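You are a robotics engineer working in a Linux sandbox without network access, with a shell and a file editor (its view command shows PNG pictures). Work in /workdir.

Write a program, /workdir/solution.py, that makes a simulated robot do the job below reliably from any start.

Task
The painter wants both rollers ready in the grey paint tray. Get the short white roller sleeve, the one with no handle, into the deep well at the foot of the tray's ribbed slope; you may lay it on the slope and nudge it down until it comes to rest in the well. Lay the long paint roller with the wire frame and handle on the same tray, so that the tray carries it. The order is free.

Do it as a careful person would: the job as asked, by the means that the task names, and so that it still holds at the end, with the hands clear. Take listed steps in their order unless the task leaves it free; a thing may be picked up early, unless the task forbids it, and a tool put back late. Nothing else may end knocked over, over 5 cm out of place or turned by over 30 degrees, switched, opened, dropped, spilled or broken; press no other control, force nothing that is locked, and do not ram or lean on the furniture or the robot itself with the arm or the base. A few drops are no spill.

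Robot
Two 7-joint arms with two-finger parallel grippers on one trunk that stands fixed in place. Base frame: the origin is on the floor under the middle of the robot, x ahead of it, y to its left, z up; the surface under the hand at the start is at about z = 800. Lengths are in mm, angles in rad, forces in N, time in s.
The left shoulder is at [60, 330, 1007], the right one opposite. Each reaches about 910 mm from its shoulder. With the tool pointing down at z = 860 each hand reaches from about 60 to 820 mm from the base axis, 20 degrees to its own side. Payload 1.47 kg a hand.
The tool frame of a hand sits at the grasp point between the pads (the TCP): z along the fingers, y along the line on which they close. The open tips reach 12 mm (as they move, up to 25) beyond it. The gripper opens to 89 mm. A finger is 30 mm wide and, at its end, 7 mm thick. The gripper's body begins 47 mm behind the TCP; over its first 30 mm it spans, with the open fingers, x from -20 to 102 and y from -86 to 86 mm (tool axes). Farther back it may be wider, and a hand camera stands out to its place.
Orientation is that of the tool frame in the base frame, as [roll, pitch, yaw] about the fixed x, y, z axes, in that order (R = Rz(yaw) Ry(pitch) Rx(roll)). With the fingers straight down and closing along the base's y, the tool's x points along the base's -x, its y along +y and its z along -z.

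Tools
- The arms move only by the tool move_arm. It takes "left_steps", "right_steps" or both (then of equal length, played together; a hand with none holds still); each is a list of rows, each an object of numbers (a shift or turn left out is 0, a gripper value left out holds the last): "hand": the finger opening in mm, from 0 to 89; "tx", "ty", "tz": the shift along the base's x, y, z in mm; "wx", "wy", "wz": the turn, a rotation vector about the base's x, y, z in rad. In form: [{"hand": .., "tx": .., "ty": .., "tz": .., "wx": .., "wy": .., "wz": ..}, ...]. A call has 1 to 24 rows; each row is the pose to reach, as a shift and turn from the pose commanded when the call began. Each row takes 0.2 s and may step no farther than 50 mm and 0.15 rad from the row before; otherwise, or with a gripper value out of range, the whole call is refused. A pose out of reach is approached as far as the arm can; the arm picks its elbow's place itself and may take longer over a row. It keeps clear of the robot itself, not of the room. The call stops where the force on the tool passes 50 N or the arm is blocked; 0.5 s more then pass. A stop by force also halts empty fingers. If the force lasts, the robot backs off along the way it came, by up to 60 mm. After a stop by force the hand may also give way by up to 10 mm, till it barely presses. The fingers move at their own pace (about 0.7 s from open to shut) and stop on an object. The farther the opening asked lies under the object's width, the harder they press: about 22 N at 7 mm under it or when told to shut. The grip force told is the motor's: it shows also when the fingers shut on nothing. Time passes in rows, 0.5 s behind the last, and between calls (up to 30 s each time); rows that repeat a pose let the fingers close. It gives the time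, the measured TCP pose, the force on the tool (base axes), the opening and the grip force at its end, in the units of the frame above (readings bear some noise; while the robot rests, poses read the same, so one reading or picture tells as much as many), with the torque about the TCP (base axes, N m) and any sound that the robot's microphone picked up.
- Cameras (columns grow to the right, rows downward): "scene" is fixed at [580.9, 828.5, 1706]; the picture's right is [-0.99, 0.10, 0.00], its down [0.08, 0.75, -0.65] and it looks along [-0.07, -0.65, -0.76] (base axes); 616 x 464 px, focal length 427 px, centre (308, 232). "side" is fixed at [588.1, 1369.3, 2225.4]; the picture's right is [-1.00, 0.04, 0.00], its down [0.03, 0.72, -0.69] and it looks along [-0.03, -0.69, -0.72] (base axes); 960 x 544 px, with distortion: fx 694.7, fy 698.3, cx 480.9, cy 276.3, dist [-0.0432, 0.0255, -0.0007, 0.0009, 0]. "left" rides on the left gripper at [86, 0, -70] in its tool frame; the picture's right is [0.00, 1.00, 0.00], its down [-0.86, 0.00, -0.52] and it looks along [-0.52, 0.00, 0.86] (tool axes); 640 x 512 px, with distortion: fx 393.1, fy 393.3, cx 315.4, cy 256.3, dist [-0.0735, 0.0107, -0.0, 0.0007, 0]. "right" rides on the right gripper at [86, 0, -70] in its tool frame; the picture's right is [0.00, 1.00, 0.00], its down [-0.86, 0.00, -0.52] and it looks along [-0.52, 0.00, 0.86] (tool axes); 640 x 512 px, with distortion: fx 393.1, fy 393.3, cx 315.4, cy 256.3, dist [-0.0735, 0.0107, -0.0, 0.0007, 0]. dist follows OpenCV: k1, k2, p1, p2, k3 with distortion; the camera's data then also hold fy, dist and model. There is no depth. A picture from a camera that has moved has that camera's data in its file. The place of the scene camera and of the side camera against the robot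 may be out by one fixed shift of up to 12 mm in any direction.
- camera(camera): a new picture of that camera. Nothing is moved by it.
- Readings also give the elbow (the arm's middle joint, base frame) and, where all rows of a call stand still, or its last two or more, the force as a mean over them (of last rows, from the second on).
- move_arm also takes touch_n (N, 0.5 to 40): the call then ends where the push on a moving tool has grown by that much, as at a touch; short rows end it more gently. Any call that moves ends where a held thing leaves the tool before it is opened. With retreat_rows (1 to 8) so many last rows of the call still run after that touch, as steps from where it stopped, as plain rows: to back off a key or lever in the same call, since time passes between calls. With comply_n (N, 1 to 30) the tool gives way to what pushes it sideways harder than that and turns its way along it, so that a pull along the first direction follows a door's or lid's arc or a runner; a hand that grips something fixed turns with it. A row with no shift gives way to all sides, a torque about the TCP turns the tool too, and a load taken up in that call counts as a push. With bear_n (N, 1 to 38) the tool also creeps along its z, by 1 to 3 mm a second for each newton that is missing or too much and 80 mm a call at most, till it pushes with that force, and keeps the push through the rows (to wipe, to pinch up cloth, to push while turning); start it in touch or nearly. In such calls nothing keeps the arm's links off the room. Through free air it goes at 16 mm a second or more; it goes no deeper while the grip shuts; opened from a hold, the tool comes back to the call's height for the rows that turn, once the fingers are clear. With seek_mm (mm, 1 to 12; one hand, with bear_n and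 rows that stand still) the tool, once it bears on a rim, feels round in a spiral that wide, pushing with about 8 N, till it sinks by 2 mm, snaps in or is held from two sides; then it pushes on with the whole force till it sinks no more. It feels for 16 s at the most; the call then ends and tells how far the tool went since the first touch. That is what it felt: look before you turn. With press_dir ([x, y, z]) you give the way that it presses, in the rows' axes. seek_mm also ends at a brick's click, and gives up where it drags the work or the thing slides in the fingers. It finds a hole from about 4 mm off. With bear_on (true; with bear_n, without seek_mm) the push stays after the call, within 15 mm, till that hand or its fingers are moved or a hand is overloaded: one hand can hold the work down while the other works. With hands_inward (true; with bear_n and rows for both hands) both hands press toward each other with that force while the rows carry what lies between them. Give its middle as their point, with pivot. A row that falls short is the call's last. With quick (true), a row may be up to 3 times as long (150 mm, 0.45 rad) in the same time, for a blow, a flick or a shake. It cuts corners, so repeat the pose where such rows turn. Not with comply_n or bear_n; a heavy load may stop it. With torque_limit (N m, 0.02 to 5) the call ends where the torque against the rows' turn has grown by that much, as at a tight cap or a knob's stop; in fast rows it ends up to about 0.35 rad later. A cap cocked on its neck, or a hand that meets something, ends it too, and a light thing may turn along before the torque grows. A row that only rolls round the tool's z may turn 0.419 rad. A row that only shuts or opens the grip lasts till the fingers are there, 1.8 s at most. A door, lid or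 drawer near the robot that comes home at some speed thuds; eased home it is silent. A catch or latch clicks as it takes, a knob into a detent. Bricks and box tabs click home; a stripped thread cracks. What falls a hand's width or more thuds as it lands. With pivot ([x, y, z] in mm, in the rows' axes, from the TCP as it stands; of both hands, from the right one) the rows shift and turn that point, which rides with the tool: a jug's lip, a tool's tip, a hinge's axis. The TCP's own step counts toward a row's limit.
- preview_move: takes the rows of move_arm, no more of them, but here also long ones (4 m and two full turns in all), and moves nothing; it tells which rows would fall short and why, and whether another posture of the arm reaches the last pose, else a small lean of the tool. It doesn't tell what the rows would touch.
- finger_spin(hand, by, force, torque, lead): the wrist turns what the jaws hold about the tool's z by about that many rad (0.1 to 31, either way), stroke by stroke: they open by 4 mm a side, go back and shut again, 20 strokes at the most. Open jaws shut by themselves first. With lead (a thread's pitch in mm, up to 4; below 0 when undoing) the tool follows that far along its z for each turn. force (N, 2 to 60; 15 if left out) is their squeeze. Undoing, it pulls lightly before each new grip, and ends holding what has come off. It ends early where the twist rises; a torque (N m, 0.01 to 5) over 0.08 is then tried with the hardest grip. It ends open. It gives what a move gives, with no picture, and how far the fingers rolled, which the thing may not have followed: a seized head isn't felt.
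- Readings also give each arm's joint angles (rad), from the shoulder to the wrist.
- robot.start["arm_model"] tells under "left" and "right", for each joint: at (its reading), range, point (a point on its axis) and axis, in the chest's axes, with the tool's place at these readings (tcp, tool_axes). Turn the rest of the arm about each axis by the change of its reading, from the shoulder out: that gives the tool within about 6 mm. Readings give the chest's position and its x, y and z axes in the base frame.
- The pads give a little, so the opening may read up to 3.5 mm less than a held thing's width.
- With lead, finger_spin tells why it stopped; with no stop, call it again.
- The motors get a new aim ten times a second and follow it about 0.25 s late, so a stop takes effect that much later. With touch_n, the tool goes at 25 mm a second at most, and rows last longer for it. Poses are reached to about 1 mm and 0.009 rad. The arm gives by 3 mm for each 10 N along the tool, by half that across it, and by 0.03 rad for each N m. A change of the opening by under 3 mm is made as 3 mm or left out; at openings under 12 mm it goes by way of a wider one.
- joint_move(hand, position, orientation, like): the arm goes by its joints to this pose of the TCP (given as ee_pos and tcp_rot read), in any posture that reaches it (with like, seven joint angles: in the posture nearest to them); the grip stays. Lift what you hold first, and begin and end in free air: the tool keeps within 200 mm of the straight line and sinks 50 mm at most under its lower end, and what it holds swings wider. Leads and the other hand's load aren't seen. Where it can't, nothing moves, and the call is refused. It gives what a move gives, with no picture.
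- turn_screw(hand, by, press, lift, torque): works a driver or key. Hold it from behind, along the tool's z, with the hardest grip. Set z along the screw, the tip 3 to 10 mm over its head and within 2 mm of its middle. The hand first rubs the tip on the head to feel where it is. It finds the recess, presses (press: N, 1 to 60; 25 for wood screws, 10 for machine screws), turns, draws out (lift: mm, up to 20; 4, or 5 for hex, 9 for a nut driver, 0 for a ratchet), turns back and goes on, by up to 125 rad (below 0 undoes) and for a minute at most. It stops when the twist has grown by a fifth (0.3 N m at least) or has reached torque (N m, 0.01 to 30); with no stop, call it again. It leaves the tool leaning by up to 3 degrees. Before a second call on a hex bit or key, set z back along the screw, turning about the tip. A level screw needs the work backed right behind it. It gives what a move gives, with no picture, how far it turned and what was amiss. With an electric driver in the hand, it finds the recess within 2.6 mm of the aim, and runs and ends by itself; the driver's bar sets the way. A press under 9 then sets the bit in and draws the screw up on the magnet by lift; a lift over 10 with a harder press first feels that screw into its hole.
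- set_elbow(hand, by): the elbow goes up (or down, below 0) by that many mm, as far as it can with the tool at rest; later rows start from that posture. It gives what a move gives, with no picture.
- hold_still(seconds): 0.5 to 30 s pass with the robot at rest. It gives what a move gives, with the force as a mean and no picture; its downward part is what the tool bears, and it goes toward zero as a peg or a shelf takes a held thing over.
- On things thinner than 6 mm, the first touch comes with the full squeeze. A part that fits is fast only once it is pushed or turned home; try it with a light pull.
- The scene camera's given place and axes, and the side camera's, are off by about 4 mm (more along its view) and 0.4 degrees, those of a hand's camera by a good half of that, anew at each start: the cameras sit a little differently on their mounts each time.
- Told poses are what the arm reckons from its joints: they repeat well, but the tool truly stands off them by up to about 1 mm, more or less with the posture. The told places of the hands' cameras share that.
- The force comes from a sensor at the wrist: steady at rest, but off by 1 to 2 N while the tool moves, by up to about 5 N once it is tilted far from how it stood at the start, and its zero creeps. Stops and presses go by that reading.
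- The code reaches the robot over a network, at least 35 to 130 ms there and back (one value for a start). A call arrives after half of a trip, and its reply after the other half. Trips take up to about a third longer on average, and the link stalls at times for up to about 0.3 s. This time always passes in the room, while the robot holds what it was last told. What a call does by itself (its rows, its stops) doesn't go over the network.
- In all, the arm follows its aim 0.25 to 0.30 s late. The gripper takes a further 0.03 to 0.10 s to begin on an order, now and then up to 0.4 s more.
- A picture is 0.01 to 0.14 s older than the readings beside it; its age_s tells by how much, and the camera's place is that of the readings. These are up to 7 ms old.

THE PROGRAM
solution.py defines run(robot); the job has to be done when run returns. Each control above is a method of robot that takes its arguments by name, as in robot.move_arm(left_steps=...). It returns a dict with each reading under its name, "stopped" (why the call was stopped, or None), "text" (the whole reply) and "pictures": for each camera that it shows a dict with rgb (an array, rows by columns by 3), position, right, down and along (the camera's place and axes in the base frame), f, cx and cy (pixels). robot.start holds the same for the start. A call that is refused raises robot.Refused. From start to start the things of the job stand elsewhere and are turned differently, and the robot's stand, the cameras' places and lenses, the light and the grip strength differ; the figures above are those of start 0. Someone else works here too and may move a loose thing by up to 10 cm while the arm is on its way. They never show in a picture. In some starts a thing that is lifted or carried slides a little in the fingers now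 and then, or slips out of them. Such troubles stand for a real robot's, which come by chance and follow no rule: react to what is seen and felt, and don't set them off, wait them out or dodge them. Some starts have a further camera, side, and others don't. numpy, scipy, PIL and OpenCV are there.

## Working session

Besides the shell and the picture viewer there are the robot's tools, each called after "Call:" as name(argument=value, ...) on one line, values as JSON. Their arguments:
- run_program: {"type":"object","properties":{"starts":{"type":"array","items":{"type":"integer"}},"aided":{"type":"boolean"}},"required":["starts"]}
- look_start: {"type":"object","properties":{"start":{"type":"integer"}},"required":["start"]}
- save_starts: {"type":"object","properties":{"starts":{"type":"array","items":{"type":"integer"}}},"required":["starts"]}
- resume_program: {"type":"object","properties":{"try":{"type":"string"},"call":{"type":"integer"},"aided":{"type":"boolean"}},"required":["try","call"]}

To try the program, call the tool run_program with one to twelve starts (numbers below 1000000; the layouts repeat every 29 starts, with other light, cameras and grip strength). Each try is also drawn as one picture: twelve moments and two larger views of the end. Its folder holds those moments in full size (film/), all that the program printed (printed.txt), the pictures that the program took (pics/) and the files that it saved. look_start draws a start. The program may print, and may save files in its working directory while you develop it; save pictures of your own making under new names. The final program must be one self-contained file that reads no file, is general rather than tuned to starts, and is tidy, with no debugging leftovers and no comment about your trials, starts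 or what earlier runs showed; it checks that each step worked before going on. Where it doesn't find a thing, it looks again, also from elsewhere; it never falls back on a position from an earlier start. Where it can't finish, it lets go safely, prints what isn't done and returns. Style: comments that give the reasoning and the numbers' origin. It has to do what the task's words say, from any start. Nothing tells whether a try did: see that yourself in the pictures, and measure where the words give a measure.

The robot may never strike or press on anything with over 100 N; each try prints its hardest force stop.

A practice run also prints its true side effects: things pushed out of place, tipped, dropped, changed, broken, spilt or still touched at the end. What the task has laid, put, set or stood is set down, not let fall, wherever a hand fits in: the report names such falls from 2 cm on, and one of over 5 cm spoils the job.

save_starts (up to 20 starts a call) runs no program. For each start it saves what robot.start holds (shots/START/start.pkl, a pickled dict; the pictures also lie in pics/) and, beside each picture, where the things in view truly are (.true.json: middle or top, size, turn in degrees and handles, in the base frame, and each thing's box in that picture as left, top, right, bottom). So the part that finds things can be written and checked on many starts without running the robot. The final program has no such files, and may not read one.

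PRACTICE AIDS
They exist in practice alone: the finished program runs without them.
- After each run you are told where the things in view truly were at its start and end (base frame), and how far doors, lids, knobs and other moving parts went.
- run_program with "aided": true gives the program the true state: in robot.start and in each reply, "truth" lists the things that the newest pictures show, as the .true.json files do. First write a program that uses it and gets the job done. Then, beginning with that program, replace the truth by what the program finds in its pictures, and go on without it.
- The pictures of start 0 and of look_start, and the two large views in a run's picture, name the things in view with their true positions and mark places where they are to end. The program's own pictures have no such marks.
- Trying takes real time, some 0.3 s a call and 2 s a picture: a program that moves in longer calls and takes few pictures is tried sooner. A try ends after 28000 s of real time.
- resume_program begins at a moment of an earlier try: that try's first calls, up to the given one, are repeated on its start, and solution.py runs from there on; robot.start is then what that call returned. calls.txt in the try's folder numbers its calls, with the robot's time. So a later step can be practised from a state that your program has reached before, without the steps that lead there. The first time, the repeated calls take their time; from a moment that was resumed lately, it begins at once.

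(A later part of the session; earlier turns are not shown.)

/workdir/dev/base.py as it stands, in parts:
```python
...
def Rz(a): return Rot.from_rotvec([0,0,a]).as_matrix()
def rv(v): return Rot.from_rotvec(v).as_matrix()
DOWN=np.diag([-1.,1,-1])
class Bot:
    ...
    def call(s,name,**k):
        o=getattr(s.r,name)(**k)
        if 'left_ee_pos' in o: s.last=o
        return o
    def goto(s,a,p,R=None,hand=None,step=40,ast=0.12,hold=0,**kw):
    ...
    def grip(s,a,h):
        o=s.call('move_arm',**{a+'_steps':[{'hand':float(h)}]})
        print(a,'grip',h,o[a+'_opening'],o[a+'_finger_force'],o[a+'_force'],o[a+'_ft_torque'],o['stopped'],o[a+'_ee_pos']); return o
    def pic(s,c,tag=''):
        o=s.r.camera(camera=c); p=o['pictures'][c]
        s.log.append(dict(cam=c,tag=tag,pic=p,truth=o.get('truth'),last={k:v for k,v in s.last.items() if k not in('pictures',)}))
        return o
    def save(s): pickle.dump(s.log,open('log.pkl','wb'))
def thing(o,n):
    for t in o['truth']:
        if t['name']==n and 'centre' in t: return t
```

View /workdir/dev/a.png

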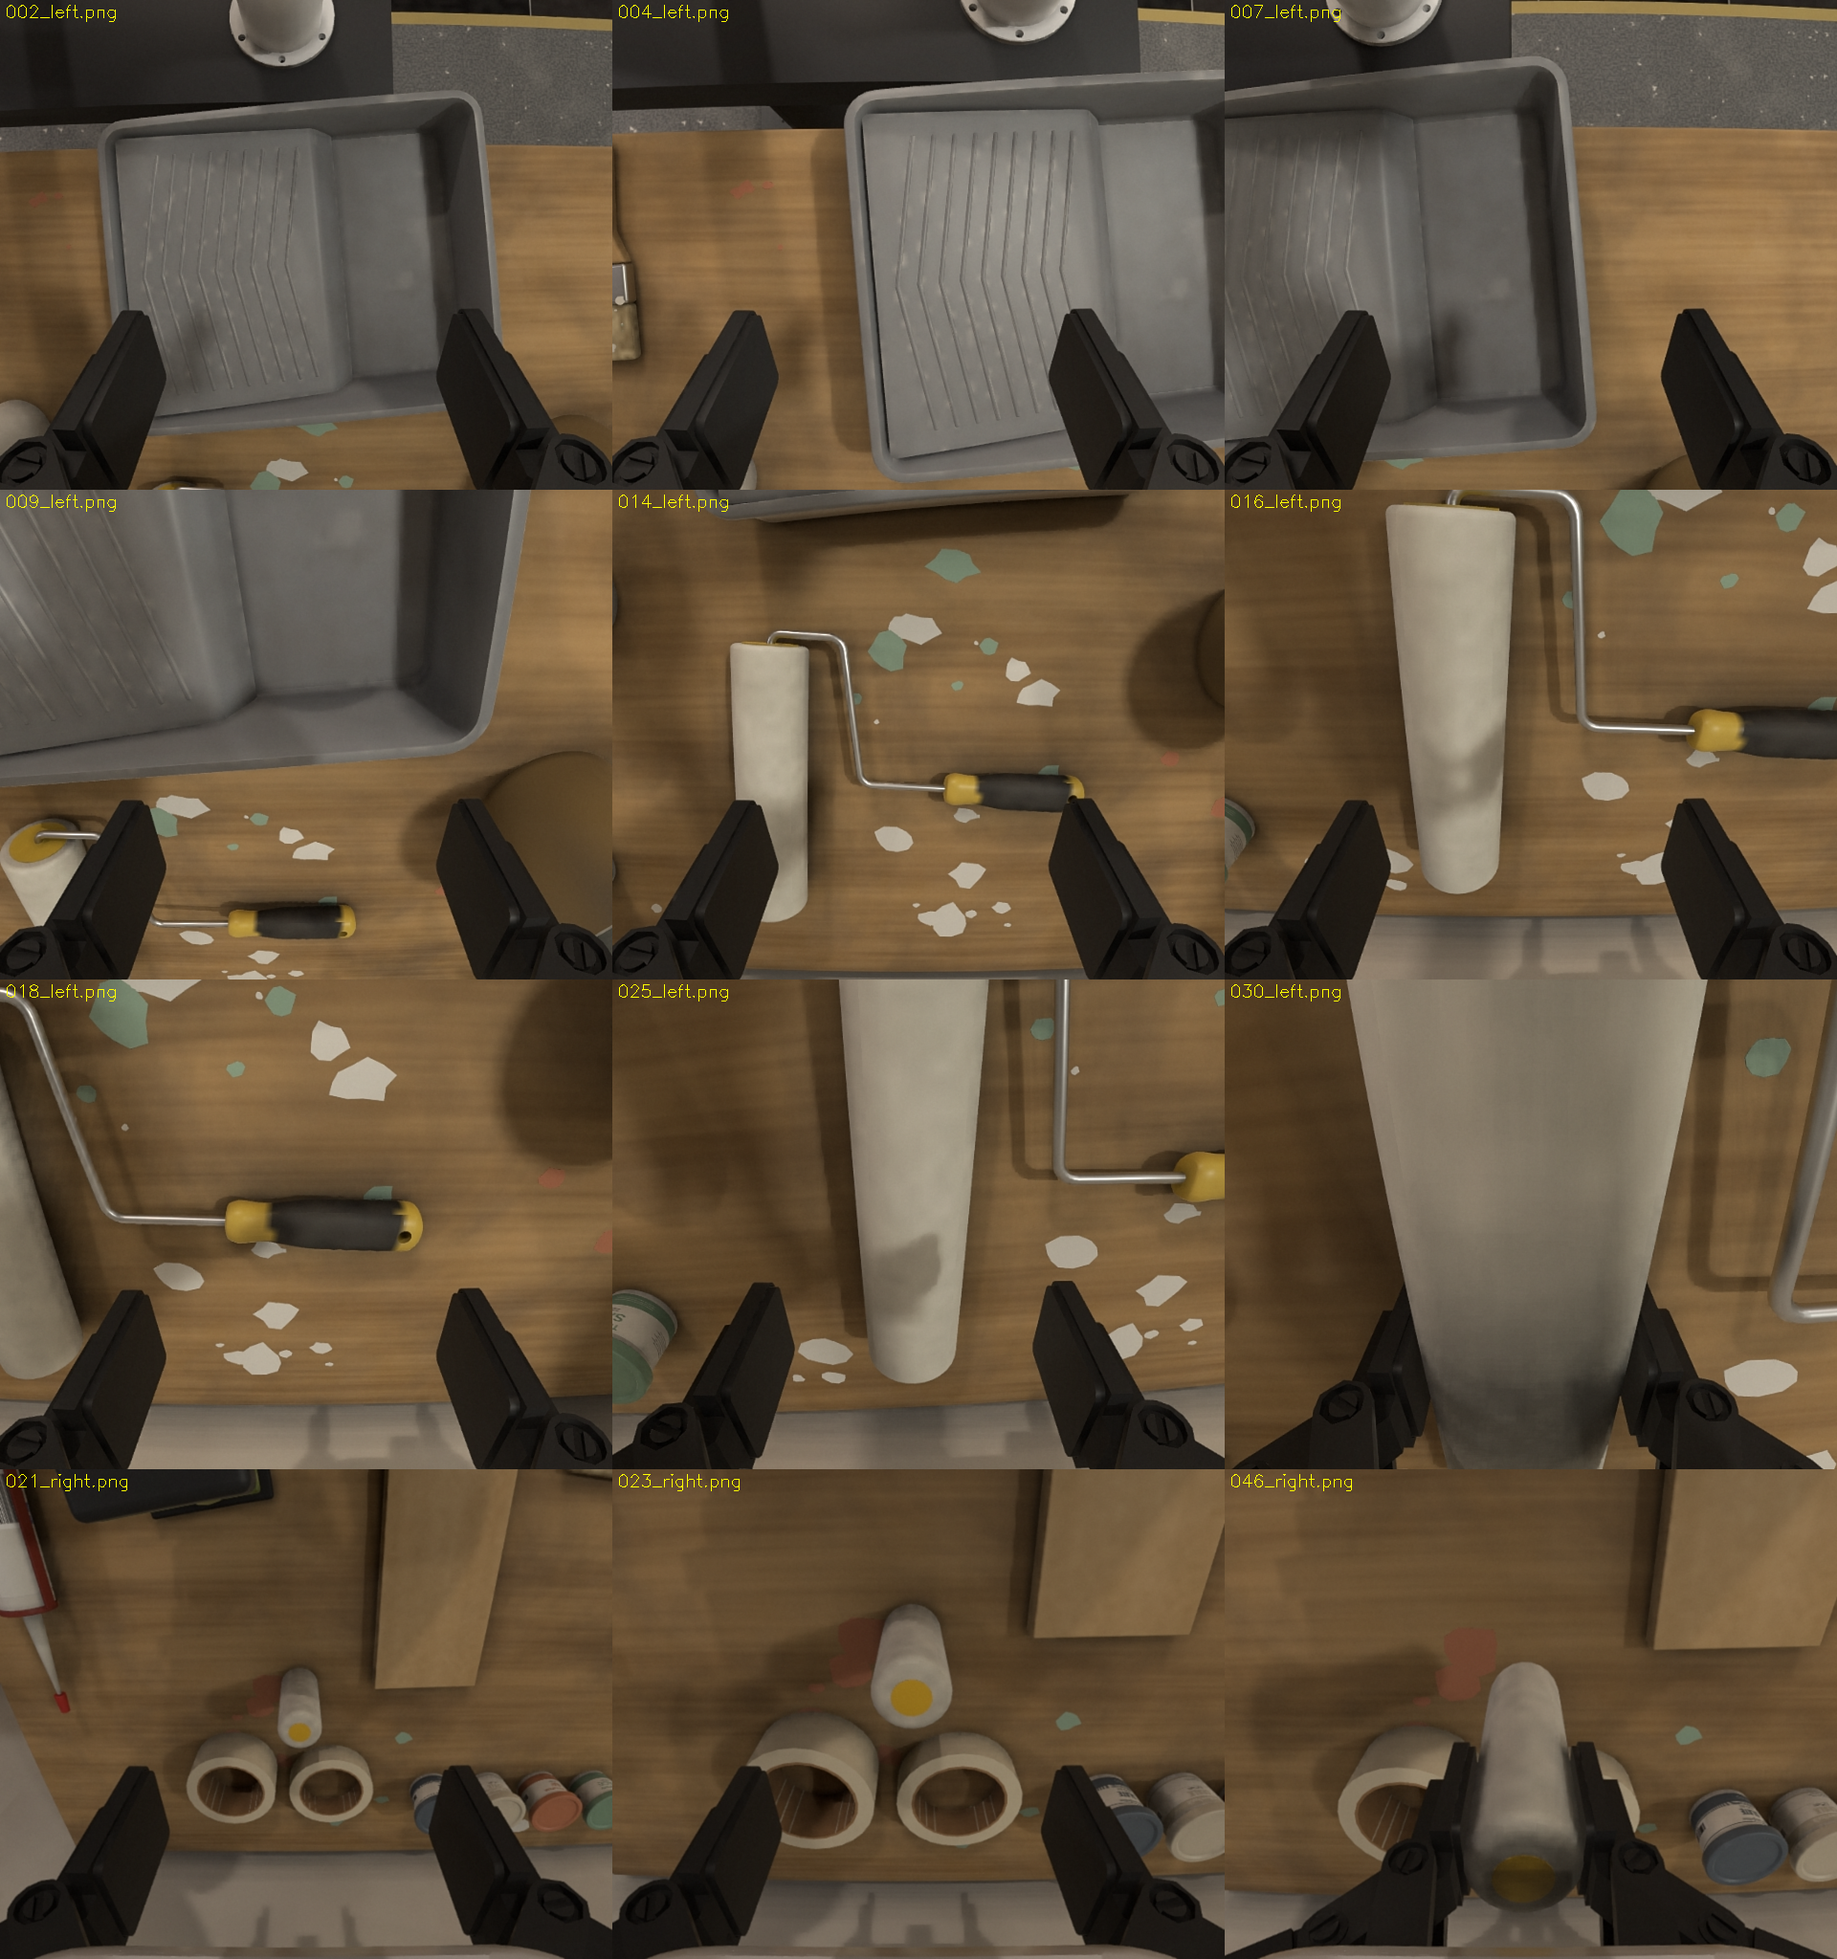

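```bash
cd /workdir; cat > dev/geo.py <<'E'
import numpy as np, cv2, pickle, json
def project(pic,P):
    d=np.asarray(P,float)-pic['position']
    z=d@pic['along']; x=(d@pic['right'])/z; y=(d@pic['down'])/z
    if 'dist' in pic:
        k1,k2,p1,p2,k3=pic['dist']; r2=x*x+y*y; g=1+r2*(k1+r2*(k2+r2*k3))
        x,y=x*g+2*p1*x*y+p2*(r2+2*x*x), y*g+p1*(r2+2*y*y)+2*p2*x*y
    return np.stack([pic['cx']+pic['f']*x, pic['cy']+pic.get('fy',pic['f'])*y],-1)
def ortho(pic,c,yaw,zf,hx,hy,s=2):
    xs=np.arange(-hx,hx,1/s); ys=np.arange(hy,-hy,-1/s)
    X,Y=np.meshgrid(xs,ys); Z=zf(X,Y) if callable(zf) else np.full_like(X,zf)
    P=np.stack([c[0]+X*np.cos(yaw)-Y*np.sin(yaw),c[1]+X*np.sin(yaw)+Y*np.cos(yaw),Z],-1)
    uv=project(pic,P).astype(np.float32)
    return cv2.remap(pic['rgb'],uv[...,0],uv[...,1],cv2.INTER_CUBIC)
E
cat > dev/t1.py <<'E'
import sys; sys.path.insert(0,'dev')
from geo import *
import scipy.ndimage as ni
L=pickle.load(open('runs/003_start4/log.pkl','rb'))
c=[351,351]; yaw=np.radians(-85)
# profile along the tray: intensity for every view at several heights -> plane sweep
from PIL import Image
views=[L[i]['pic'] for i in range(5)]
xs=np.arange(-175,175,0.5)
for zc in [865]:
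    ims=[]
    for v in views[:3]:
        im=ortho(v,c,yaw,zc,190,160,1.6)[:,:,::-1].copy()
        im=np.clip(im*1.5,0,255).astype(np.uint8)
        for x in range(-170,171,170): cv2.line(im,(int((x+190)*1.6),0),(int((x+190)*1.6),600),(0,0,255),1)
        for y in (-140,0,140): cv2.line(im,(0,int((160-y)*1.6)),(700,int((160-y)*1.6)),(0,0,255),1)
        ims.append(im)
top=np.hstack(ims)
# plane sweep along y=40 strip
zs=np.arange(795,870,0.5)
def strip(v,z,y0=20,y1=70):
    X,Y=np.meshgrid(xs,np.arange(y0,y1,1.))
    P=np.stack([c[0]+X*np.cos(yaw)-Y*np.sin(yaw),c[1]+X*np.sin(yaw)+Y*np.cos(yaw),np.full_like(X,z)],-1)
    uv=project(v,P).astype(np.float32); g=v['rgb'].mean(2).astype(np.float32)
    s=cv2.remap(g,uv[...,0],uv[...,1],cv2.INTER_LINEAR)
    s=np.log(s+5); return ni.gaussian_filter(s,1.5)-ni.gaussian_filter(s,6)
rows=[]
for a,b in [(0,1),(0,2)]:
  M=[]
  for z in zs[::-1]:
    A=strip(views[a],z);B=strip(views[b],z)
    f=lambda x: ni.gaussian_filter1d(x.mean(0),8)
    M.append(f(A*B)/np.sqrt(f(A*A)*f(B*B)+1e-12))
  M=np.array(M); rows.append(np.clip(M,0,1)**3*255)
  print([(int(x),zs[::-1][M[:,i].argmax()],round(M[:,i].max(),2)) for i,x in enumerate(xs) if x%10==0 and M[:,i].max()>0.6])
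bot=cv2.resize(np.vstack(rows).astype(np.uint8),(top.shape[1],600)); 
cv2.imwrite('dev/a.png',np.vstack([top,cv2.cvtColor(bot,cv2.COLOR_GRAY2BGR)]))
E
python3 dev/t1.py | sed 's/np.float..//g'
```

```text
[(-130, (800.5), (0.96)), (-120, (802.0), (0.92)), (-110, (800.5), (0.92)), (-100, (802.5), (0.92)), (-90, (801.0), (0.8)), (-80, (803.5), (0.7)), (-70, (800.0), (0.61)), (-60, (801.5), (0.76)), (-50, (802.5), (0.84)), (30, (795.0), (0.77)), (40, (837.0), (0.86)), (50, (795.0), (0.89)), (60, (840.0), (0.85)), (70, (841.5), (0.9)), (80, (842.5), (0.76)), (90, (844.5), (0.75)), (100, (797.5), (0.75)), (110, (847.5), (0.74)), (120, (849.0), (0.79)), (130, (798.5), (0.69)), (140, (799.5), (0.78))]
[(-170, (863.0), (0.91)), (-160, (863.5), (0.87)), (-140, (801.5), (0.83)), (-130, (801.0), (0.95)), (-120, (801.0), (0.91)), (-110, (802.0), (0.94)), (-100, (801.0), (0.95)), (-90, (801.5), (0.82)), (-50, (803.0), (0.78)), (-40, (803.0), (0.79)), (-20, (820.5), (0.82)), (0, (803.5), (0.68)), (60, (838.5), (0.67)), (70, (839.5), (0.84)), (80, (841.0), (0.62)), (90, (842.5), (0.78)), (120, (806.0), (0.62))]
```

View /workdir/dev/a.png

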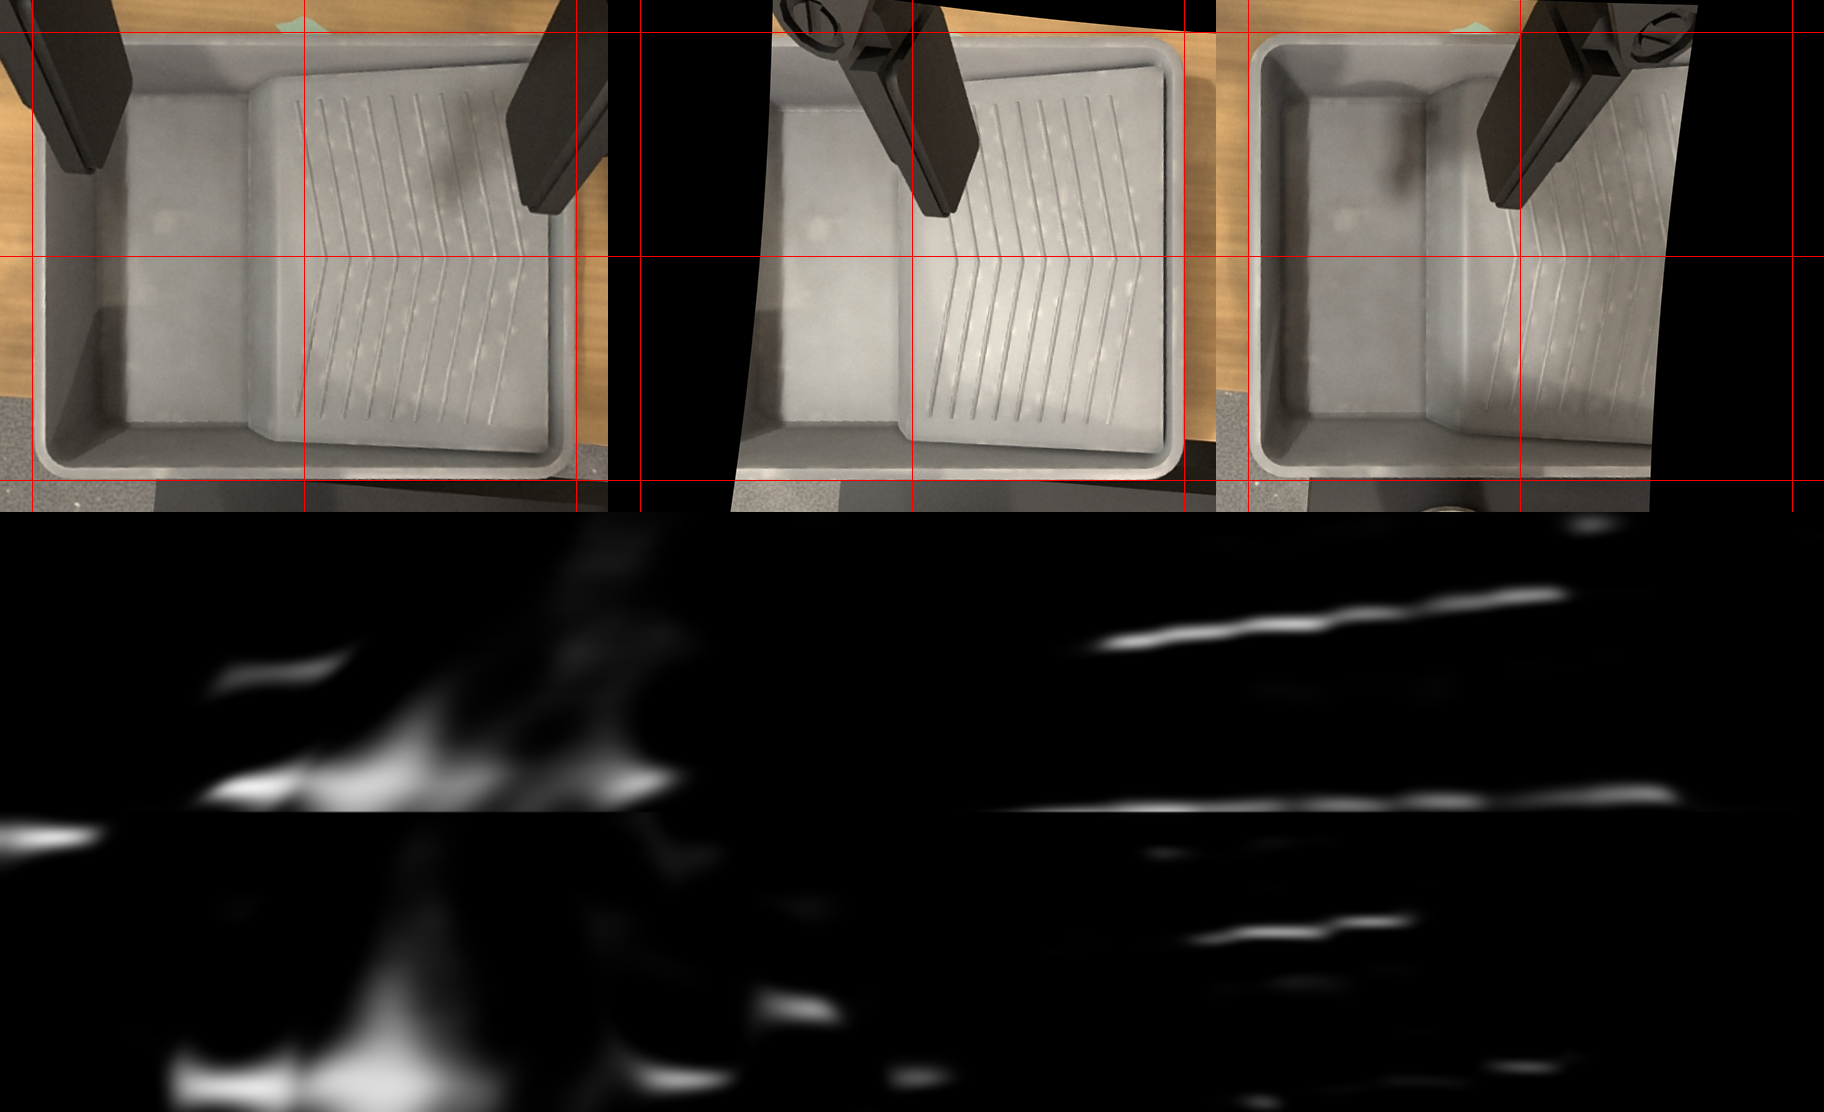

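```bash
cd /workdir; grep -h -o '{"name": "paint can[^}]*}' shots/1/pics/*.true.json | head -1;  cat shots/*/pics/*.true.json | grep -o '"name": "[^"]*", "centre": [^]]*], "size": [^]]*]' | sed 's/"centre.*"size/ "size/' | sort | uniq -c
cat > dev/e2.py <<'E'
def run(robot):
    b=Bot(robot)
    tr=thing(robot.start,'paint tray'); ro=thing(robot.start,'paint roller'); sl=thing(robot.start,'roller sleeve')
    c=np.array(tr['centre']); s=np.array(sl['centre']); r=np.array(ro['centre'])
    o=robot.preview_move(left_steps=[dict(tx=300,tz=-200),dict(tx=500,tz=-290),dict(tx=300,tz=-100,wz=-1.5)]); print(o)
    o=robot.preview_move(left_steps=[dict(tx=100,tz=-100,wz=2),dict(tx=100,tz=-100,wz=4)]); print(o)
    b.goto('right',[s[0],s[1],1000],Rz(-np.pi/2)@DOWN,hand=70)
    b.goto('right',[s[0],s[1],885],touch_n=8); b.grip('right',0)
    b.goto('right',[s[0],s[1],1000])
    # axial handover: sleeve reaches 85 beyond the right TCP
    H=np.array([520,-80,1000.]); RR=rv([np.pi/4,0,0])@Rz(-np.pi/2)@DOWN
    print(RR)
    b.goto('right',H,RR)
    a=RR[:,2]
    RL=rv([-np.pi/4,0,0])@Rz(-np.pi/2)@DOWN
    RL=np.stack([a,np.cross([0,-.7071,-.7071],a),[0,-.7071,-.7071]],1); print(RL)
    G=H+a*58
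    b.goto('left',G-RL[:,2]*150,rv([0,0,0])@DOWN)
    o=robot.preview_move(left_steps=[dict(wz=-1.57)]); print(o['text'])
    b.goto('left',G-RL[:,2]*150,Rz(np.pi*0.75)@DOWN)
    b.goto('left',G-RL[:,2]*150,Rz(np.pi*1.5)@DOWN)
    b.goto('left',G-RL[:,2]*100,RL,hand=70); b.pic('left'); b.pic('right')
    b.goto('left',G,RL,touch_n=6); b.pic('left'); b.pic('scene')
    b.grip('left',0); b.grip('right',60)
    b.goto('right',H-a*80,RR); b.pic('left'); print(thing(b.pic('right'),'roller sleeve'))
    b.goto('right',[400,-200,1100],Rz(-np.pi/2)@DOWN)
    yaw=np.radians(tr['yaw']); u=np.array([np.cos(yaw),np.sin(yaw),0]); v=np.array([-u[1],u[0],0])
    W=c-u*100
    R=Rz(yaw+np.pi/2)@DOWN
    b.goto('left',[W[0],W[1],1000],R); b.pic('left')
    b.goto('left',[W[0],W[1],850],R); 
    b.goto('left',[W[0],W[1],815],R,touch_n=3,step=10); b.pic('left')
    b.grip('left',50); b.goto('left',[W[0],W[1],1000],R); print(thing(b.pic('left'),'roller sleeve'))
    yaw=np.radians(ro['yaw']); u=np.array([np.cos(yaw),np.sin(yaw),0]); v=np.array([-u[1],u[0],0])
    h=r-u*58
    R=Rz(yaw+np.pi)@DOWN
    b.goto('left',[h[0]-50,h[1],1000],R,hand=60); b.pic('left')
    b.goto('left',[h[0],h[1],900],R,hand=60); b.pic('left')
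    b.goto('left',[h[0],h[1],826],R,touch_n=6); b.grip('left',0); b.pic('left')
    b.goto('left',[h[0],h[1],900],R,step=15); print(thing(b.pic('scene'),'paint roller'))
    b.goto('left',[h[0]-150,h[1],1000],R); o=b.call('hold_still',seconds=5); print(o['left_ft_torque'],o['left_mean force']); print(thing(b.pic('scene'),'paint roller'));b.pic('left')
    b.goto('left',[h[0],h[1],900],R); print(thing(b.pic('scene'),'paint roller'))
    b.goto('left',[h[0],h[1],826],R,touch_n=4); b.grip('left',60);b.goto('left',[h[0],h[1],900],R);
    b.save()
E
cat dev/base.py dev/e2.py > solution.py
```

```text
{"name": "paint can", "centre": [580.0, 690.0, 864.0], "size": [126.0, 123.0, 128.0], "yaw": -90.0, "tilt": 0, "foot_top_z": [800.0, 928.0], "box": [512, 268, 651, 435]}
     88 "name": "battery pack",  "size": [105.0, 64.0, 46.0]
    160 "name": "dusting brush",  "size": [60.0, 195.0, 13.0]
    160 "name": "paint brush",  "size": [40.0, 195.0, 13.0]
     80 "name": "paint can",  "size": [126.0, 123.0, 128.0]
    160 "name": "paint roller",  "size": [299.0, 245.0, 58.0]
    160 "name": "paint tray",  "size": [340.0, 280.0, 65.0]
     44 "name": "palm sander",  "size": [110.0, 75.0, 103.0]
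    160 "name": "primer pot",  "size": [86.0, 84.0, 80.0]
    160 "name": "roller sleeve",  "size": [40.0, 40.0, 100.0]
    160 "name": "shelf board",  "size": [110.0, 400.0, 18.0]
     36 "name": "tester pot",  "size": [66.0, 66.0, 56.0]
```

Call:
run_program(starts=[0], aided=true)

```text
start 0: the program ran to its end; ended at 80 s after 49 calls; force stops 0; side effects: none; picture: runs/004_start0/film.png
truly, at the start (base frame, mm): roller sleeve middle [638.0, -399.0, 850.0], turned -119.0 degrees; paint tray top [457.0, 307.0, 804.0], turned 98.0 degrees; paint roller middle [793.0, 304.0, 829.0], turned -1.0 degrees; paint tray middle [443.0, 411.0, 832.0], turned 98.0 degrees; paint brush middle [388.0, -42.0, 806.0], turned -85.0 degrees; dusting brush middle [388.0, -120.0, 806.0], turned -94.0 degrees; primer pot middle [590.0, 49.0, 840.0], turned -90.0 degrees; shelf board middle [490.0, -261.0, 809.0], turned -88.0 degrees; battery pack middle [430.0, -430.0, 926.0], turned -82.0 degrees; palm sander middle [430.0, -430.0, 851.0], turned -82.0 degrees
truly, at the end (base frame, mm): roller sleeve middle [436.0, 309.0, 824.0], turned 97.0 degrees; paint tray top [458.0, 307.0, 804.0], turned 98.0 degrees; paint roller middle [789.0, 302.0, 829.0], turned -2.0 degrees; paint tray middle [444.0, 411.0, 833.0], turned 98.0 degrees; battery pack middle [430.0, -430.0, 926.0], turned -82.0 degrees; primer pot middle [590.0, 49.0, 840.0], turned -90.0 degrees; dusting brush middle [388.0, -120.0, 806.0], turned -94.0 degrees; shelf board middle [490.0, -261.0, 809.0], turned -88.0 degrees; tester pot middle [850.0, 9.0, 828.0], turned -94.0 degrees; paint brush middle [388.0, -42.0, 806.0], turned -85.0 degrees; palm sander middle [430.0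, -430.0, 851.0], turned -82.0 degrees; tester pot middle [850.0, -66.0, 828.0], turned -98.0 degrees; paint can middle [580.0, 690.0, 864.0], turned -90.0 degrees
[-0.01, 0.03, 0.0] None [457.4, 312.6, 828.6]
left goto [ 456.9  312.  1000. ] err [-1.  -0.3  0.4] 0.008 stop None open 50.4 0.0 F [0.3, 0.0, 0.4] [0.0, 0.03, 0.0] q [1.869, 0.675, -2.087, 2.187, 0.592, 1.367, -0.33] []
{'name': 'roller sleeve', 'centre': [436.0, 309.0, 824.0], 'size': [40.0, 40.0, 100.0], 'yaw': 97.0, 'tilt': 90, 'foot_top_z': [797.0, 851.0]}
left goto [ 685.  305. 1000.] err [ 0.5 -0.4 -0.2] 0.006 stop None open 59.6 0.1 F [0.0, -0.1, 0.2] [0.02, 0.0, -0.01] q [0.634, 0.798, -1.068, 1.138, 0.675, 1.555, -0.3] []
left goto [735. 305. 900.] err [-0.1  0.9  1. ] 0.004 stop None open 59.6 0.1 F [0.4, 0.3, 0.8] [-0.04, 0.04, -0.01] q [0.501, 1.014, -0.969, 1.012, 0.782, 1.438, -0.3] []
left goto [735. 305. 826.] err [ 0.2 -0.  -1.8] 0.009 stop None open 59.6 0.1 F [0.5, 0.0, 0.0] [0.0, 0.07, -0.01] q [0.527, 1.094, -0.937, 1.114, 0.846, 1.3, -0.344] []
left grip 0 30.0 22.2 [0.4, -0.3, 0.0] [0.04, 0.04, 0.02] None [735.3, 304.6, 824.3]
left goto [735. 305. 900.] err [-0.3 -0.2  0.6] 0.002 stop None open 30.0 21.7 F [0.2, -0.2, -0.7] [-0.05, 0.03, 0.02] q [0.494, 1.009, -0.953, 1.009, 0.771, 1.438, -0.293] []
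{'name': 'paint roller', 'centre': [791.0, 304.0, 876.0], 'size': [299.0, 245.0, 58.0], 'yaw': 0.0, 'tilt': 23, 'foot_top_z': [791.0, 961.0], 'handles': [[700.0, 305.0, 899.0]]}
left goto [ 585.  305. 1000.] err [-0.   0.2 -0.6] 0.007 stop None open 29.6 21.4 F [0.2, -0.3, -1.1] [0.06, -0.01, -0.02] q [1.166, 0.525, -1.384, 1.719, 0.524, 1.346, -0.335] []
[0.02, -0.01, 0.0] [0.09, -0.16, -1.18]
{'name': 'paint roller', 'centre': [610.0, 305.0, 936.0], 'size': [299.0, 245.0, 58.0], 'yaw': -1.0, 'tilt': 62, 'foot_top_z': [790.0, 1081.0], 'handles': [[556.0, 305.0, 1011.0]]}
left goto [735. 305. 900.] err [ 0.1 -0.6  0.7] 0.002 stop None open 29.2 19.8 F [0.0, -0.3, -0.6] [0.04, -0.01, 0.0] q [0.494, 1.011, -0.953, 1.007, 0.77, 1.438, -0.291] []
{'name': 'paint roller', 'centre': [787.0, 303.0, 879.0], 'size': [299.0, 245.0, 58.0], 'yaw': -1.0, 'tilt': 24, 'foot_top_z': [791.0, 966.0], 'handles': [[697.0, 305.0, 904.0]]}
left goto [735. 305. 826.] err [-0.1  0.6 -0.4] 0.003 stop None open 29.2 19.7 F [0.3, -0.1, -0.3] [0.03, -0.04, 0.04] q [0.522, 1.091, -0.927, 1.107, 0.827, 1.3, -0.332] []
left grip 60 60.5 0.0 [0.1, -0.1, 0.3] [0.02, 0.01, 0.0] None [734.9, 305.5, 825.7]
left goto [735. 305. 900.] err [-0.2  0.2 -0.8] 0.003 stop None open 60.5 0.1 F [0.1, -0.3, -0.3] [0.05, 0.0, 0.0] q [0.485, 1.009, -0.937, 1.0, 0.757, 1.44, -0.286] []
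```

```bash
cd /workdir; head -42 runs/004_start0/printed.txt | cut -c1-700; ls runs/004_start0/pics | grep png | tr '\n' ' '
```

```text
{'stopped': None, 'text': 'left hand would fall short: row 2, 3 (row 2: joint 7 at its end (1 is at the shoulder); short by 115.0 mm and 0.0 rad; another posture of the arm reaches the last pose)', 'left hand would fall short': 'row 2, 3 (row 2: joint 7 at its end (1 is at the shoulder); short by 115.0 mm and 0.0 rad; another posture of the arm reaches the last pose)', 'truth': [{'name': 'roller sleeve', 'centre': [638.0, -399.0, 850.0], 'size': [40.0, 40.0, 100.0], 'yaw': -119.0, 'tilt': 0, 'foot_top_z': [800.0, 900.0]}, {'name': 'paint tray', 'top': [457.0, 307.0, 804.0], 'size': [89.0, 230.0], 'yaw': 98.0}, {'name': 'paint roller', 'centre': [793.0, 304.0, 829.0], 'size': [299.0, 245.0, 5
{'stopped': None, 'text': 'every row is in reach', 'every row is in reach': '', 'truth': [{'name': 'roller sleeve', 'centre': [638.0, -399.0, 850.0], 'size': [40.0, 40.0, 100.0], 'yaw': -119.0, 'tilt': 0, 'foot_top_z': [800.0, 900.0]}, {'name': 'paint tray', 'top': [457.0, 307.0, 804.0], 'size': [89.0, 230.0], 'yaw': 98.0}, {'name': 'paint roller', 'centre': [793.0, 304.0, 829.0], 'size': [299.0, 245.0, 58.0], 'yaw': -1.0, 'tilt': 0, 'foot_top_z': [800.0, 858.0], 'handles': [[700.0, 305.0, 815.0]]}, {'name': 'paint tray', 'centre': [443.0, 411.0, 832.0], 'size': [340.0, 280.0, 65.0], 'yaw': 98.0, 'tilt': 0, 'foot_top_z': [800.0, 865.0]}, {'name': 'paint brush', 'centre': [388.0, -42.0, 806.0
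right goto [ 638. -399. 1000.] err [-0.3  0.5  0.8] 0.003 stop None open 69.9 0.0 F [0.3, 0.1, -0.3] [-0.01, 0.04, 0.0] q [0.145, 0.389, -0.337, 1.457, 0.131, 1.319, -1.77] []
right goto [ 638. -399.  885.] err [-0.5 -0.3 -0.8] 0.002 stop None open 69.9 0.0 F [0.0, 0.2, -0.1] [-0.02, -0.01, 0.01] q [0.162, 0.475, -0.339, 1.676, 0.18, 1.025, -1.805] []
right grip 0 32.8 21.5 [0.0, 0.2, 1.4] [-0.03, 0.01, 0.0] None [637.7, -399.1, 885.5]
right goto [ 638. -399. 1000.] err [ 0.5 -0.2 -1.1] 0.002 stop None open 32.8 21.9 F [0.4, 0.5, -1.2] [-0.07, 0.06, 0.01] q [0.147, 0.394, -0.339, 1.456, 0.133, 1.319, -1.772] []
[[-2.22044605e-16  1.00000000e+00  0.00000000e+00]
 [ 7.07106781e-01  1.57009246e-16  7.07106781e-01]
 [ 7.07106781e-01  1.57009246e-16 -7.07106781e-01]]
right goto [ 520.  -80. 1000.] err [ 0.2 -0.5 -1. ] 0.007 stop None open 32.8 22.4 F [0.6, 0.8, -1.7] [0.03, 0.07, 0.07] q [0.286, 0.037, -0.058, 2.073, 0.918, 1.044, -1.836] []
[[ 0.          0.99999041  0.        ]
 [ 0.70710678  0.         -0.7071    ]
 [-0.70710678  0.         -0.7071    ]]
left goto [ 520.    67.1 1065.1] err [1.  0.5 0.9] 0.005 stop None open 88.8 0.1 F [-0.1, 0.6, 0.7] [-0.06, -0.03, 0.0] q [1.265, 0.267, -0.881, 1.527, 0.206, 1.447, -2.761] []
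left hand would fall short: row 1 (row 1: joint 7 at its end (1 is at the shoulder); short by 2.0 mm and 0.384 rad; another posture of the arm reaches the last pose)
left goto [ 520.    67.1 1065.1] err [-1.2 -1.2 -0.6] 0.004 stop None open 88.8 0.0 F [0.2, -0.5, -0.2] [0.08, 0.02, -0.01] q [1.555, 0.463, -1.335, 1.527, 0.45, 1.504, -0.574] []
left goto [ 520.    67.1 1065.1] err [ 0.1  0.4 -0.6] 0.007 stop None open 88.8 0.0 F [0.1, 0.1, -0.2] [-0.02, 0.01, -0.01] q [1.578, 0.834, -1.7, 1.491, 0.841, 1.716, 1.553] []
left goto [ 520.    31.7 1029.7] err [0.4 0.1 0.7] 0.007 stop None open 69.9 0.1 F [-0.3, -0.2, 0.3] [0.1, -0.03, 0.0] q [1.651, 0.571, -1.632, 1.946, 1.368, 1.496, 1.239] []
left goto [520. -39. 959.] err [-0.3  0.2 -0.6] 0.009 stop None open 69.9 0.1 F [-0.2, -0.8, 0.3] [0.16, -0.02, 0.0] q [1.592, 0.688, -1.405, 1.944, 1.546, 1.375, 1.22] []
left grip 0 30.9 21.8 [2.4, -0.6, 0.1] [0.14, 0.0, 0.04] None [520.4, -38.0, 958.7]
right grip 60 60.1 0.1 [0.5, 0.6, -1.2] [0.05, 0.05, 0.05] None [519.9, -80.4, 999.2]
right goto [ 520.  -136.6 1056.6] err [-0.6 -0.1 -0.1] 0.005 stop None open 60.1 0.1 F [0.4, 0.9, -1.3] [0.05, 0.05, 0.05] q [0.209, -0.04, -0.127, 2.002, 0.836, 1.241, -1.803] []
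{'name': 'roller sleeve', 'centre': [519.0, -56.0, 974.0], 'size': [40.0, 40.0, 100.0], 'yaw': -128.0, 'tilt': 45, 'foot_top_z': [919.0, 1029.0]}
right goto [ 400 -200 1100] err [ 1.  -0.4  0.3] 0.004 stop None open 60.1 0.0 F [0.0, 0.0, -0.4] [0.0, 0.01, 0.0] q [0.276, -0.382, 0.07, 2.035, 0.026, 1.484, -1.236] []
left goto [ 456.9  312.  1000. ] err [ 0.2 -0.6  0.9] 0.001 stop None open 32.3 22.0 F [0.4, -0.3, -0.6] [0.02, 0.04, 0.0] q [1.857, 0.674, -2.077, 2.176, 0.59, 1.374, -0.323] []
left goto [456.9 312.  850. ] err [ 0.1  0.5 -0.1] 0.007 stop None open 32.3 21.8 F [0.2, -0.2, -0.2] [0.03, 0.02, 0.0] q [1.677, 0.593, -1.67, 2.426, 0.764, 0.935, -0.384] []
left goto [456.9 312.  815. ] err [-0.9  0.4 13.7] 0.005 stop stopped in row 4 (left hand): the force on the tool changed by as much as was asked; the commanded pose now lies on the row's line, as far along as the tool got open 32.3 21.7 F [-0.2, 0.0, 1.6] [0.06, 0.05, 0.0] q [1.613, 0.578, -1.574, 2.443, 0.794, 0.873, -0.396] []
left grip 50 50.4 0.0 [0.3, 0.0, 0.2] [-0.01, 0.03, 0.0] None [457.4, 312.6, 828.6]
left goto [ 456.9  312.  1000. ] err [-1.  -0.3  0.4] 0.008 stop None open 50.4 0.0 F [0.3, 0.0, 0.4] [0.0, 0.03, 0.0] q [1.869, 0.675, -2.087, 2.187, 0.592, 1.367, -0.33] []
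{'name': 'roller sleeve', 'centre': [436.0, 309.0, 824.0], 'size': [40.0, 40.0, 100.0], 'yaw': 97.0, 'tilt': 90, 'foot_top_z': [797.0, 851.0]}
left goto [ 685.  305. 1000.] err [ 0.5 -0.4 -0.2] 0.006 stop None open 59.6 0.1 F [0.0, -0.1, 0.2] [0.02, 0.0, -0.01] q [0.634, 0.798, -1.068, 1.138, 0.675, 1.555, -0.3] []
left goto [735. 305. 900.] err [-0.1  0.9  1. ] 0.004 stop None open 59.6 0.1 F [0.4, 0.3, 0.8] [-0.04, 0.04, -0.01] q [0.501, 1.014, -0.969, 1.012, 0.782, 1.438, -0.3] []
left goto [735. 305. 826.] err [ 0.2 -0.  -1.8] 0.009 stop None open 59.6 0.1 F [0.5, 0.0, 0.0] [0.0, 0.07, -0.01] q [0.527, 1.094, -0.937, 1.114, 0.846, 1.3, -0.344] []
left grip 0 30.0 22.2 [0.4, -0.3, 0.0] [0.04, 0.04, 0.02] None [735.3, 304.6, 824.3]
left goto [735. 305. 900.] err [-0.3 -0.2  0.6] 0.002 stop None open 30.0 21.7 F [0.2, -0.2, -0.7] [-0.05, 0.03, 0.02] q [0.494, 1.009, -0.953, 1.009, 0.771, 1.438, -0.293] []
{'name': 'paint roller', 'centre': [791.0, 304.0, 876.0], 'size': [299.0, 245.0, 58.0], 'yaw': 0.0, 'tilt': 23, 'foot_top_z': [791.0, 961.0], 'handles': [[700.0, 305.0, 899.0]]}
left goto [ 585.  305. 1000.] err [-0.   0.2 -0.6] 0.007 stop None open 29.6 21.4 F [0.2, -0.3, -1.1] [0.06, -0.01, -0.02] q [1.166, 0.525, -1.384, 1.719, 0.524, 1.346, -0.335] []
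[0.02, -0.01, 0.0] [0.09, -0.16, -1.18]
{'name': 'paint roller', 'centre': [610.0, 305.0, 936.0], 'size': [299.0, 245.0, 58.0], 'yaw': -1.0, 'tilt': 62, 'foot_top_z': [790.0, 1081.0], 'handles': [[556.0, 305.0, 1011.0]]}
left goto [735. 305. 900.] err [ 0.1 -0.6  0.7] 0.002 stop None open 29.2 19.8 F [0.0, -0.3, -0.6] [0.04, -0.01, 0.0] q [0.494, 1.011, -0.953, 1.007, 0.77, 1.438, -0.291] []
{'name': 'paint roller', 'centre': [787.0, 303.0, 879.0], 'size': [299.0, 245.0, 58.0], 'yaw': -1.0, 'tilt': 24, 'foot_top_z': [791.0, 966.0], 'handles': [[697.0, 305.0, 904.0]]}
left goto [735. 305. 826.] err [-0.1  0.6 -0.4] 0.003 stop None open 29.2 19.7 F [0.3, -0.1, -0.3] [0.03, -0.04, 0.04] q [0.522, 1.091, -0.927, 1.107, 0.827, 1.3, -0.332] []
000_left.png 000_right.png 000_scene.png 000_side.png 017_left.png 018_right.png 021_left.png 022_scene.png 026_left.png 027_right.png 031_left.png 035_left.png 039_left.png 041_left.png 043_left.png 047_left.png 049_scene.png 053_scene.png 054_left.png 056_scene.png 
```

```bash
cd /workdir; cat > dev/t2.py <<'E'
import sys; sys.path.insert(0,'dev')
from geo import *
L=pickle.load(open('runs/003_start4/log.pkl','rb'))
c=np.array([703,334.]); yaw=np.radians(-94); c=c+120.5*np.array([np.cos(yaw),np.sin(yaw)])
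ims=[]
for i in (5,6,7):
    v=L[i]['pic']
    im=ortho(v,c-120*np.array([np.cos(yaw),np.sin(yaw)]),yaw,lambda X,Y:829+(X-120)*14/250,170,140,2)[:,:,::-1].copy()
    im=np.clip(im*1.3,0,255).astype(np.uint8)
    for x in range(-150,171,50): cv2.line(im,(int((x-30+170)*2),0),(int((x-30+170)*2),600),(255,0,0),1)
    for y in range(-100,101,50): cv2.line(im,(0,int((140-y)*2)),(700,int((140-y)*2)),(255,0,0),1)
    ims.append(im)
cv2.imwrite('dev/a.png',np.hstack(ims[:2]))
E
python3 dev/t2.py
```

```text
(no output)
```

View /workdir/dev/a.png

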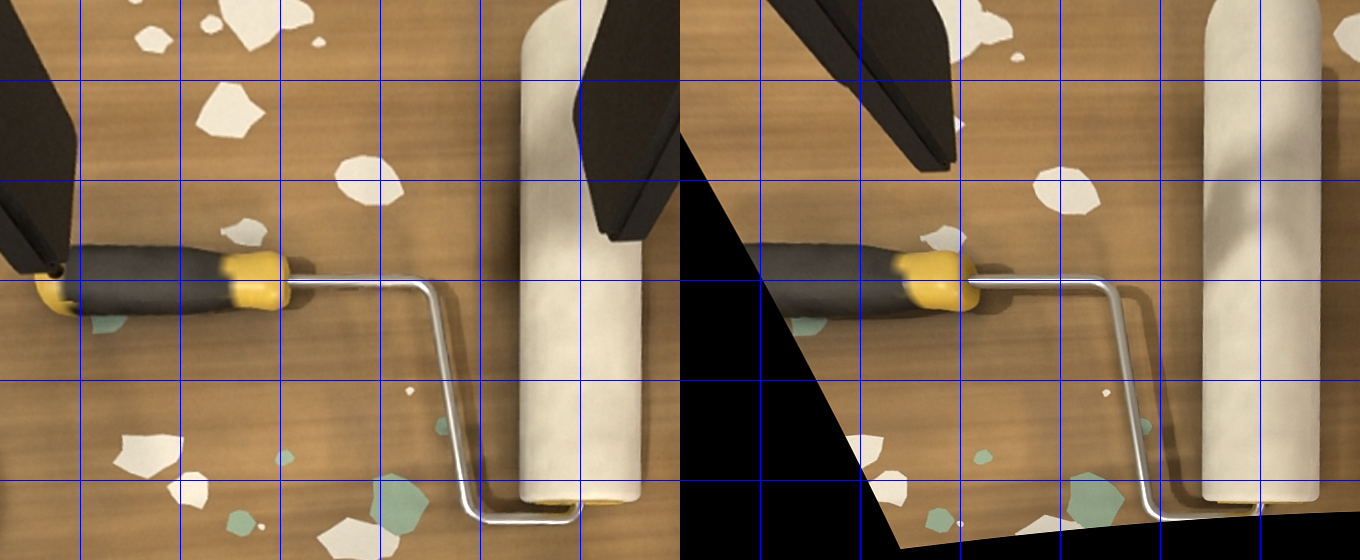

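```bash
cd /workdir; cat > dev/e3.py <<'E'
import io, contextlib
def run(robot):
    b=Bot(robot)
    def ro(): return thing(b.pic('scene'),'paint roller')
    def q(f,*a,**k):
        with contextlib.redirect_stdout(io.StringIO()): o=f(*a,**k)
        if o['stopped']: print('STOP',o['stopped'][:80],o['left_ee_pos'])
        return o
    q(b.goto,'left',[550,300,1050],Rz(np.pi/2)@DOWN)
    q(b.goto,'left',[550,300,1050],Rz(np.pi)@DOWN)
    for name,du,dv,z,turn,opn,lean in [('head',0,0,836,1,80,0),('head',0,-25,836,1,80,0),('head',0,30,836,1,80,0),('head',0,-50,836,1,80,0),('head',0,0,838,1,80,0.6),('wire',98,0,836,0,40,0),('wire',98,0,830,0,40,0),('diag',72,-25,834,1,35,0),('handle',195,0,826,0,60,0)]:
        t=ro(); r=np.array(t['centre'])
        yaw=np.radians(t['yaw']); u=np.array([np.cos(yaw),np.sin(yaw),0]); v=np.array([-u[1],u[0],0])
        h=r+u*(120.5-du)+v*dv; h[2]=z
        R=Rz(yaw+(1.5*np.pi if turn else np.pi)+(0.17 if name=='diag' else 0))@DOWN
        if lean: R=rv(R[:,1]*lean*np.sign(np.cross(R[:,1],R[:,2])[0]))@R
        q(b.goto,'left',h+[0,0,100],R,hand=opn)
        q(b.goto,'left',h,R,step=25); o=q(b.grip,'left',0)
        q(b.goto,'left',h+[0,0,80],R,step=15); t1=ro()
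        q(b.goto,'left',h+[-120,0,120],R); q(b.goto,'left',h+[0,0,80],R); o=b.call('hold_still',seconds=8); t2=ro()
        print(name,du,dv,z,lean,'open',o['left_opening'],o['left_finger_force'],o['left_mean force'],o['left_ft_torque'],'tilt',t['tilt'],t1['tilt'],t2['tilt'],t['centre'],t1['centre'],t2['centre'],t2['handles'])
        q(b.goto,'left',h+[0,0,1],R,step=15); q(b.grip,'left',opn); q(b.goto,'left',h+[0,0,100],R)
    b.save()
E
cat dev/base.py dev/e3.py > solution.py
```

```text
(no output)
```

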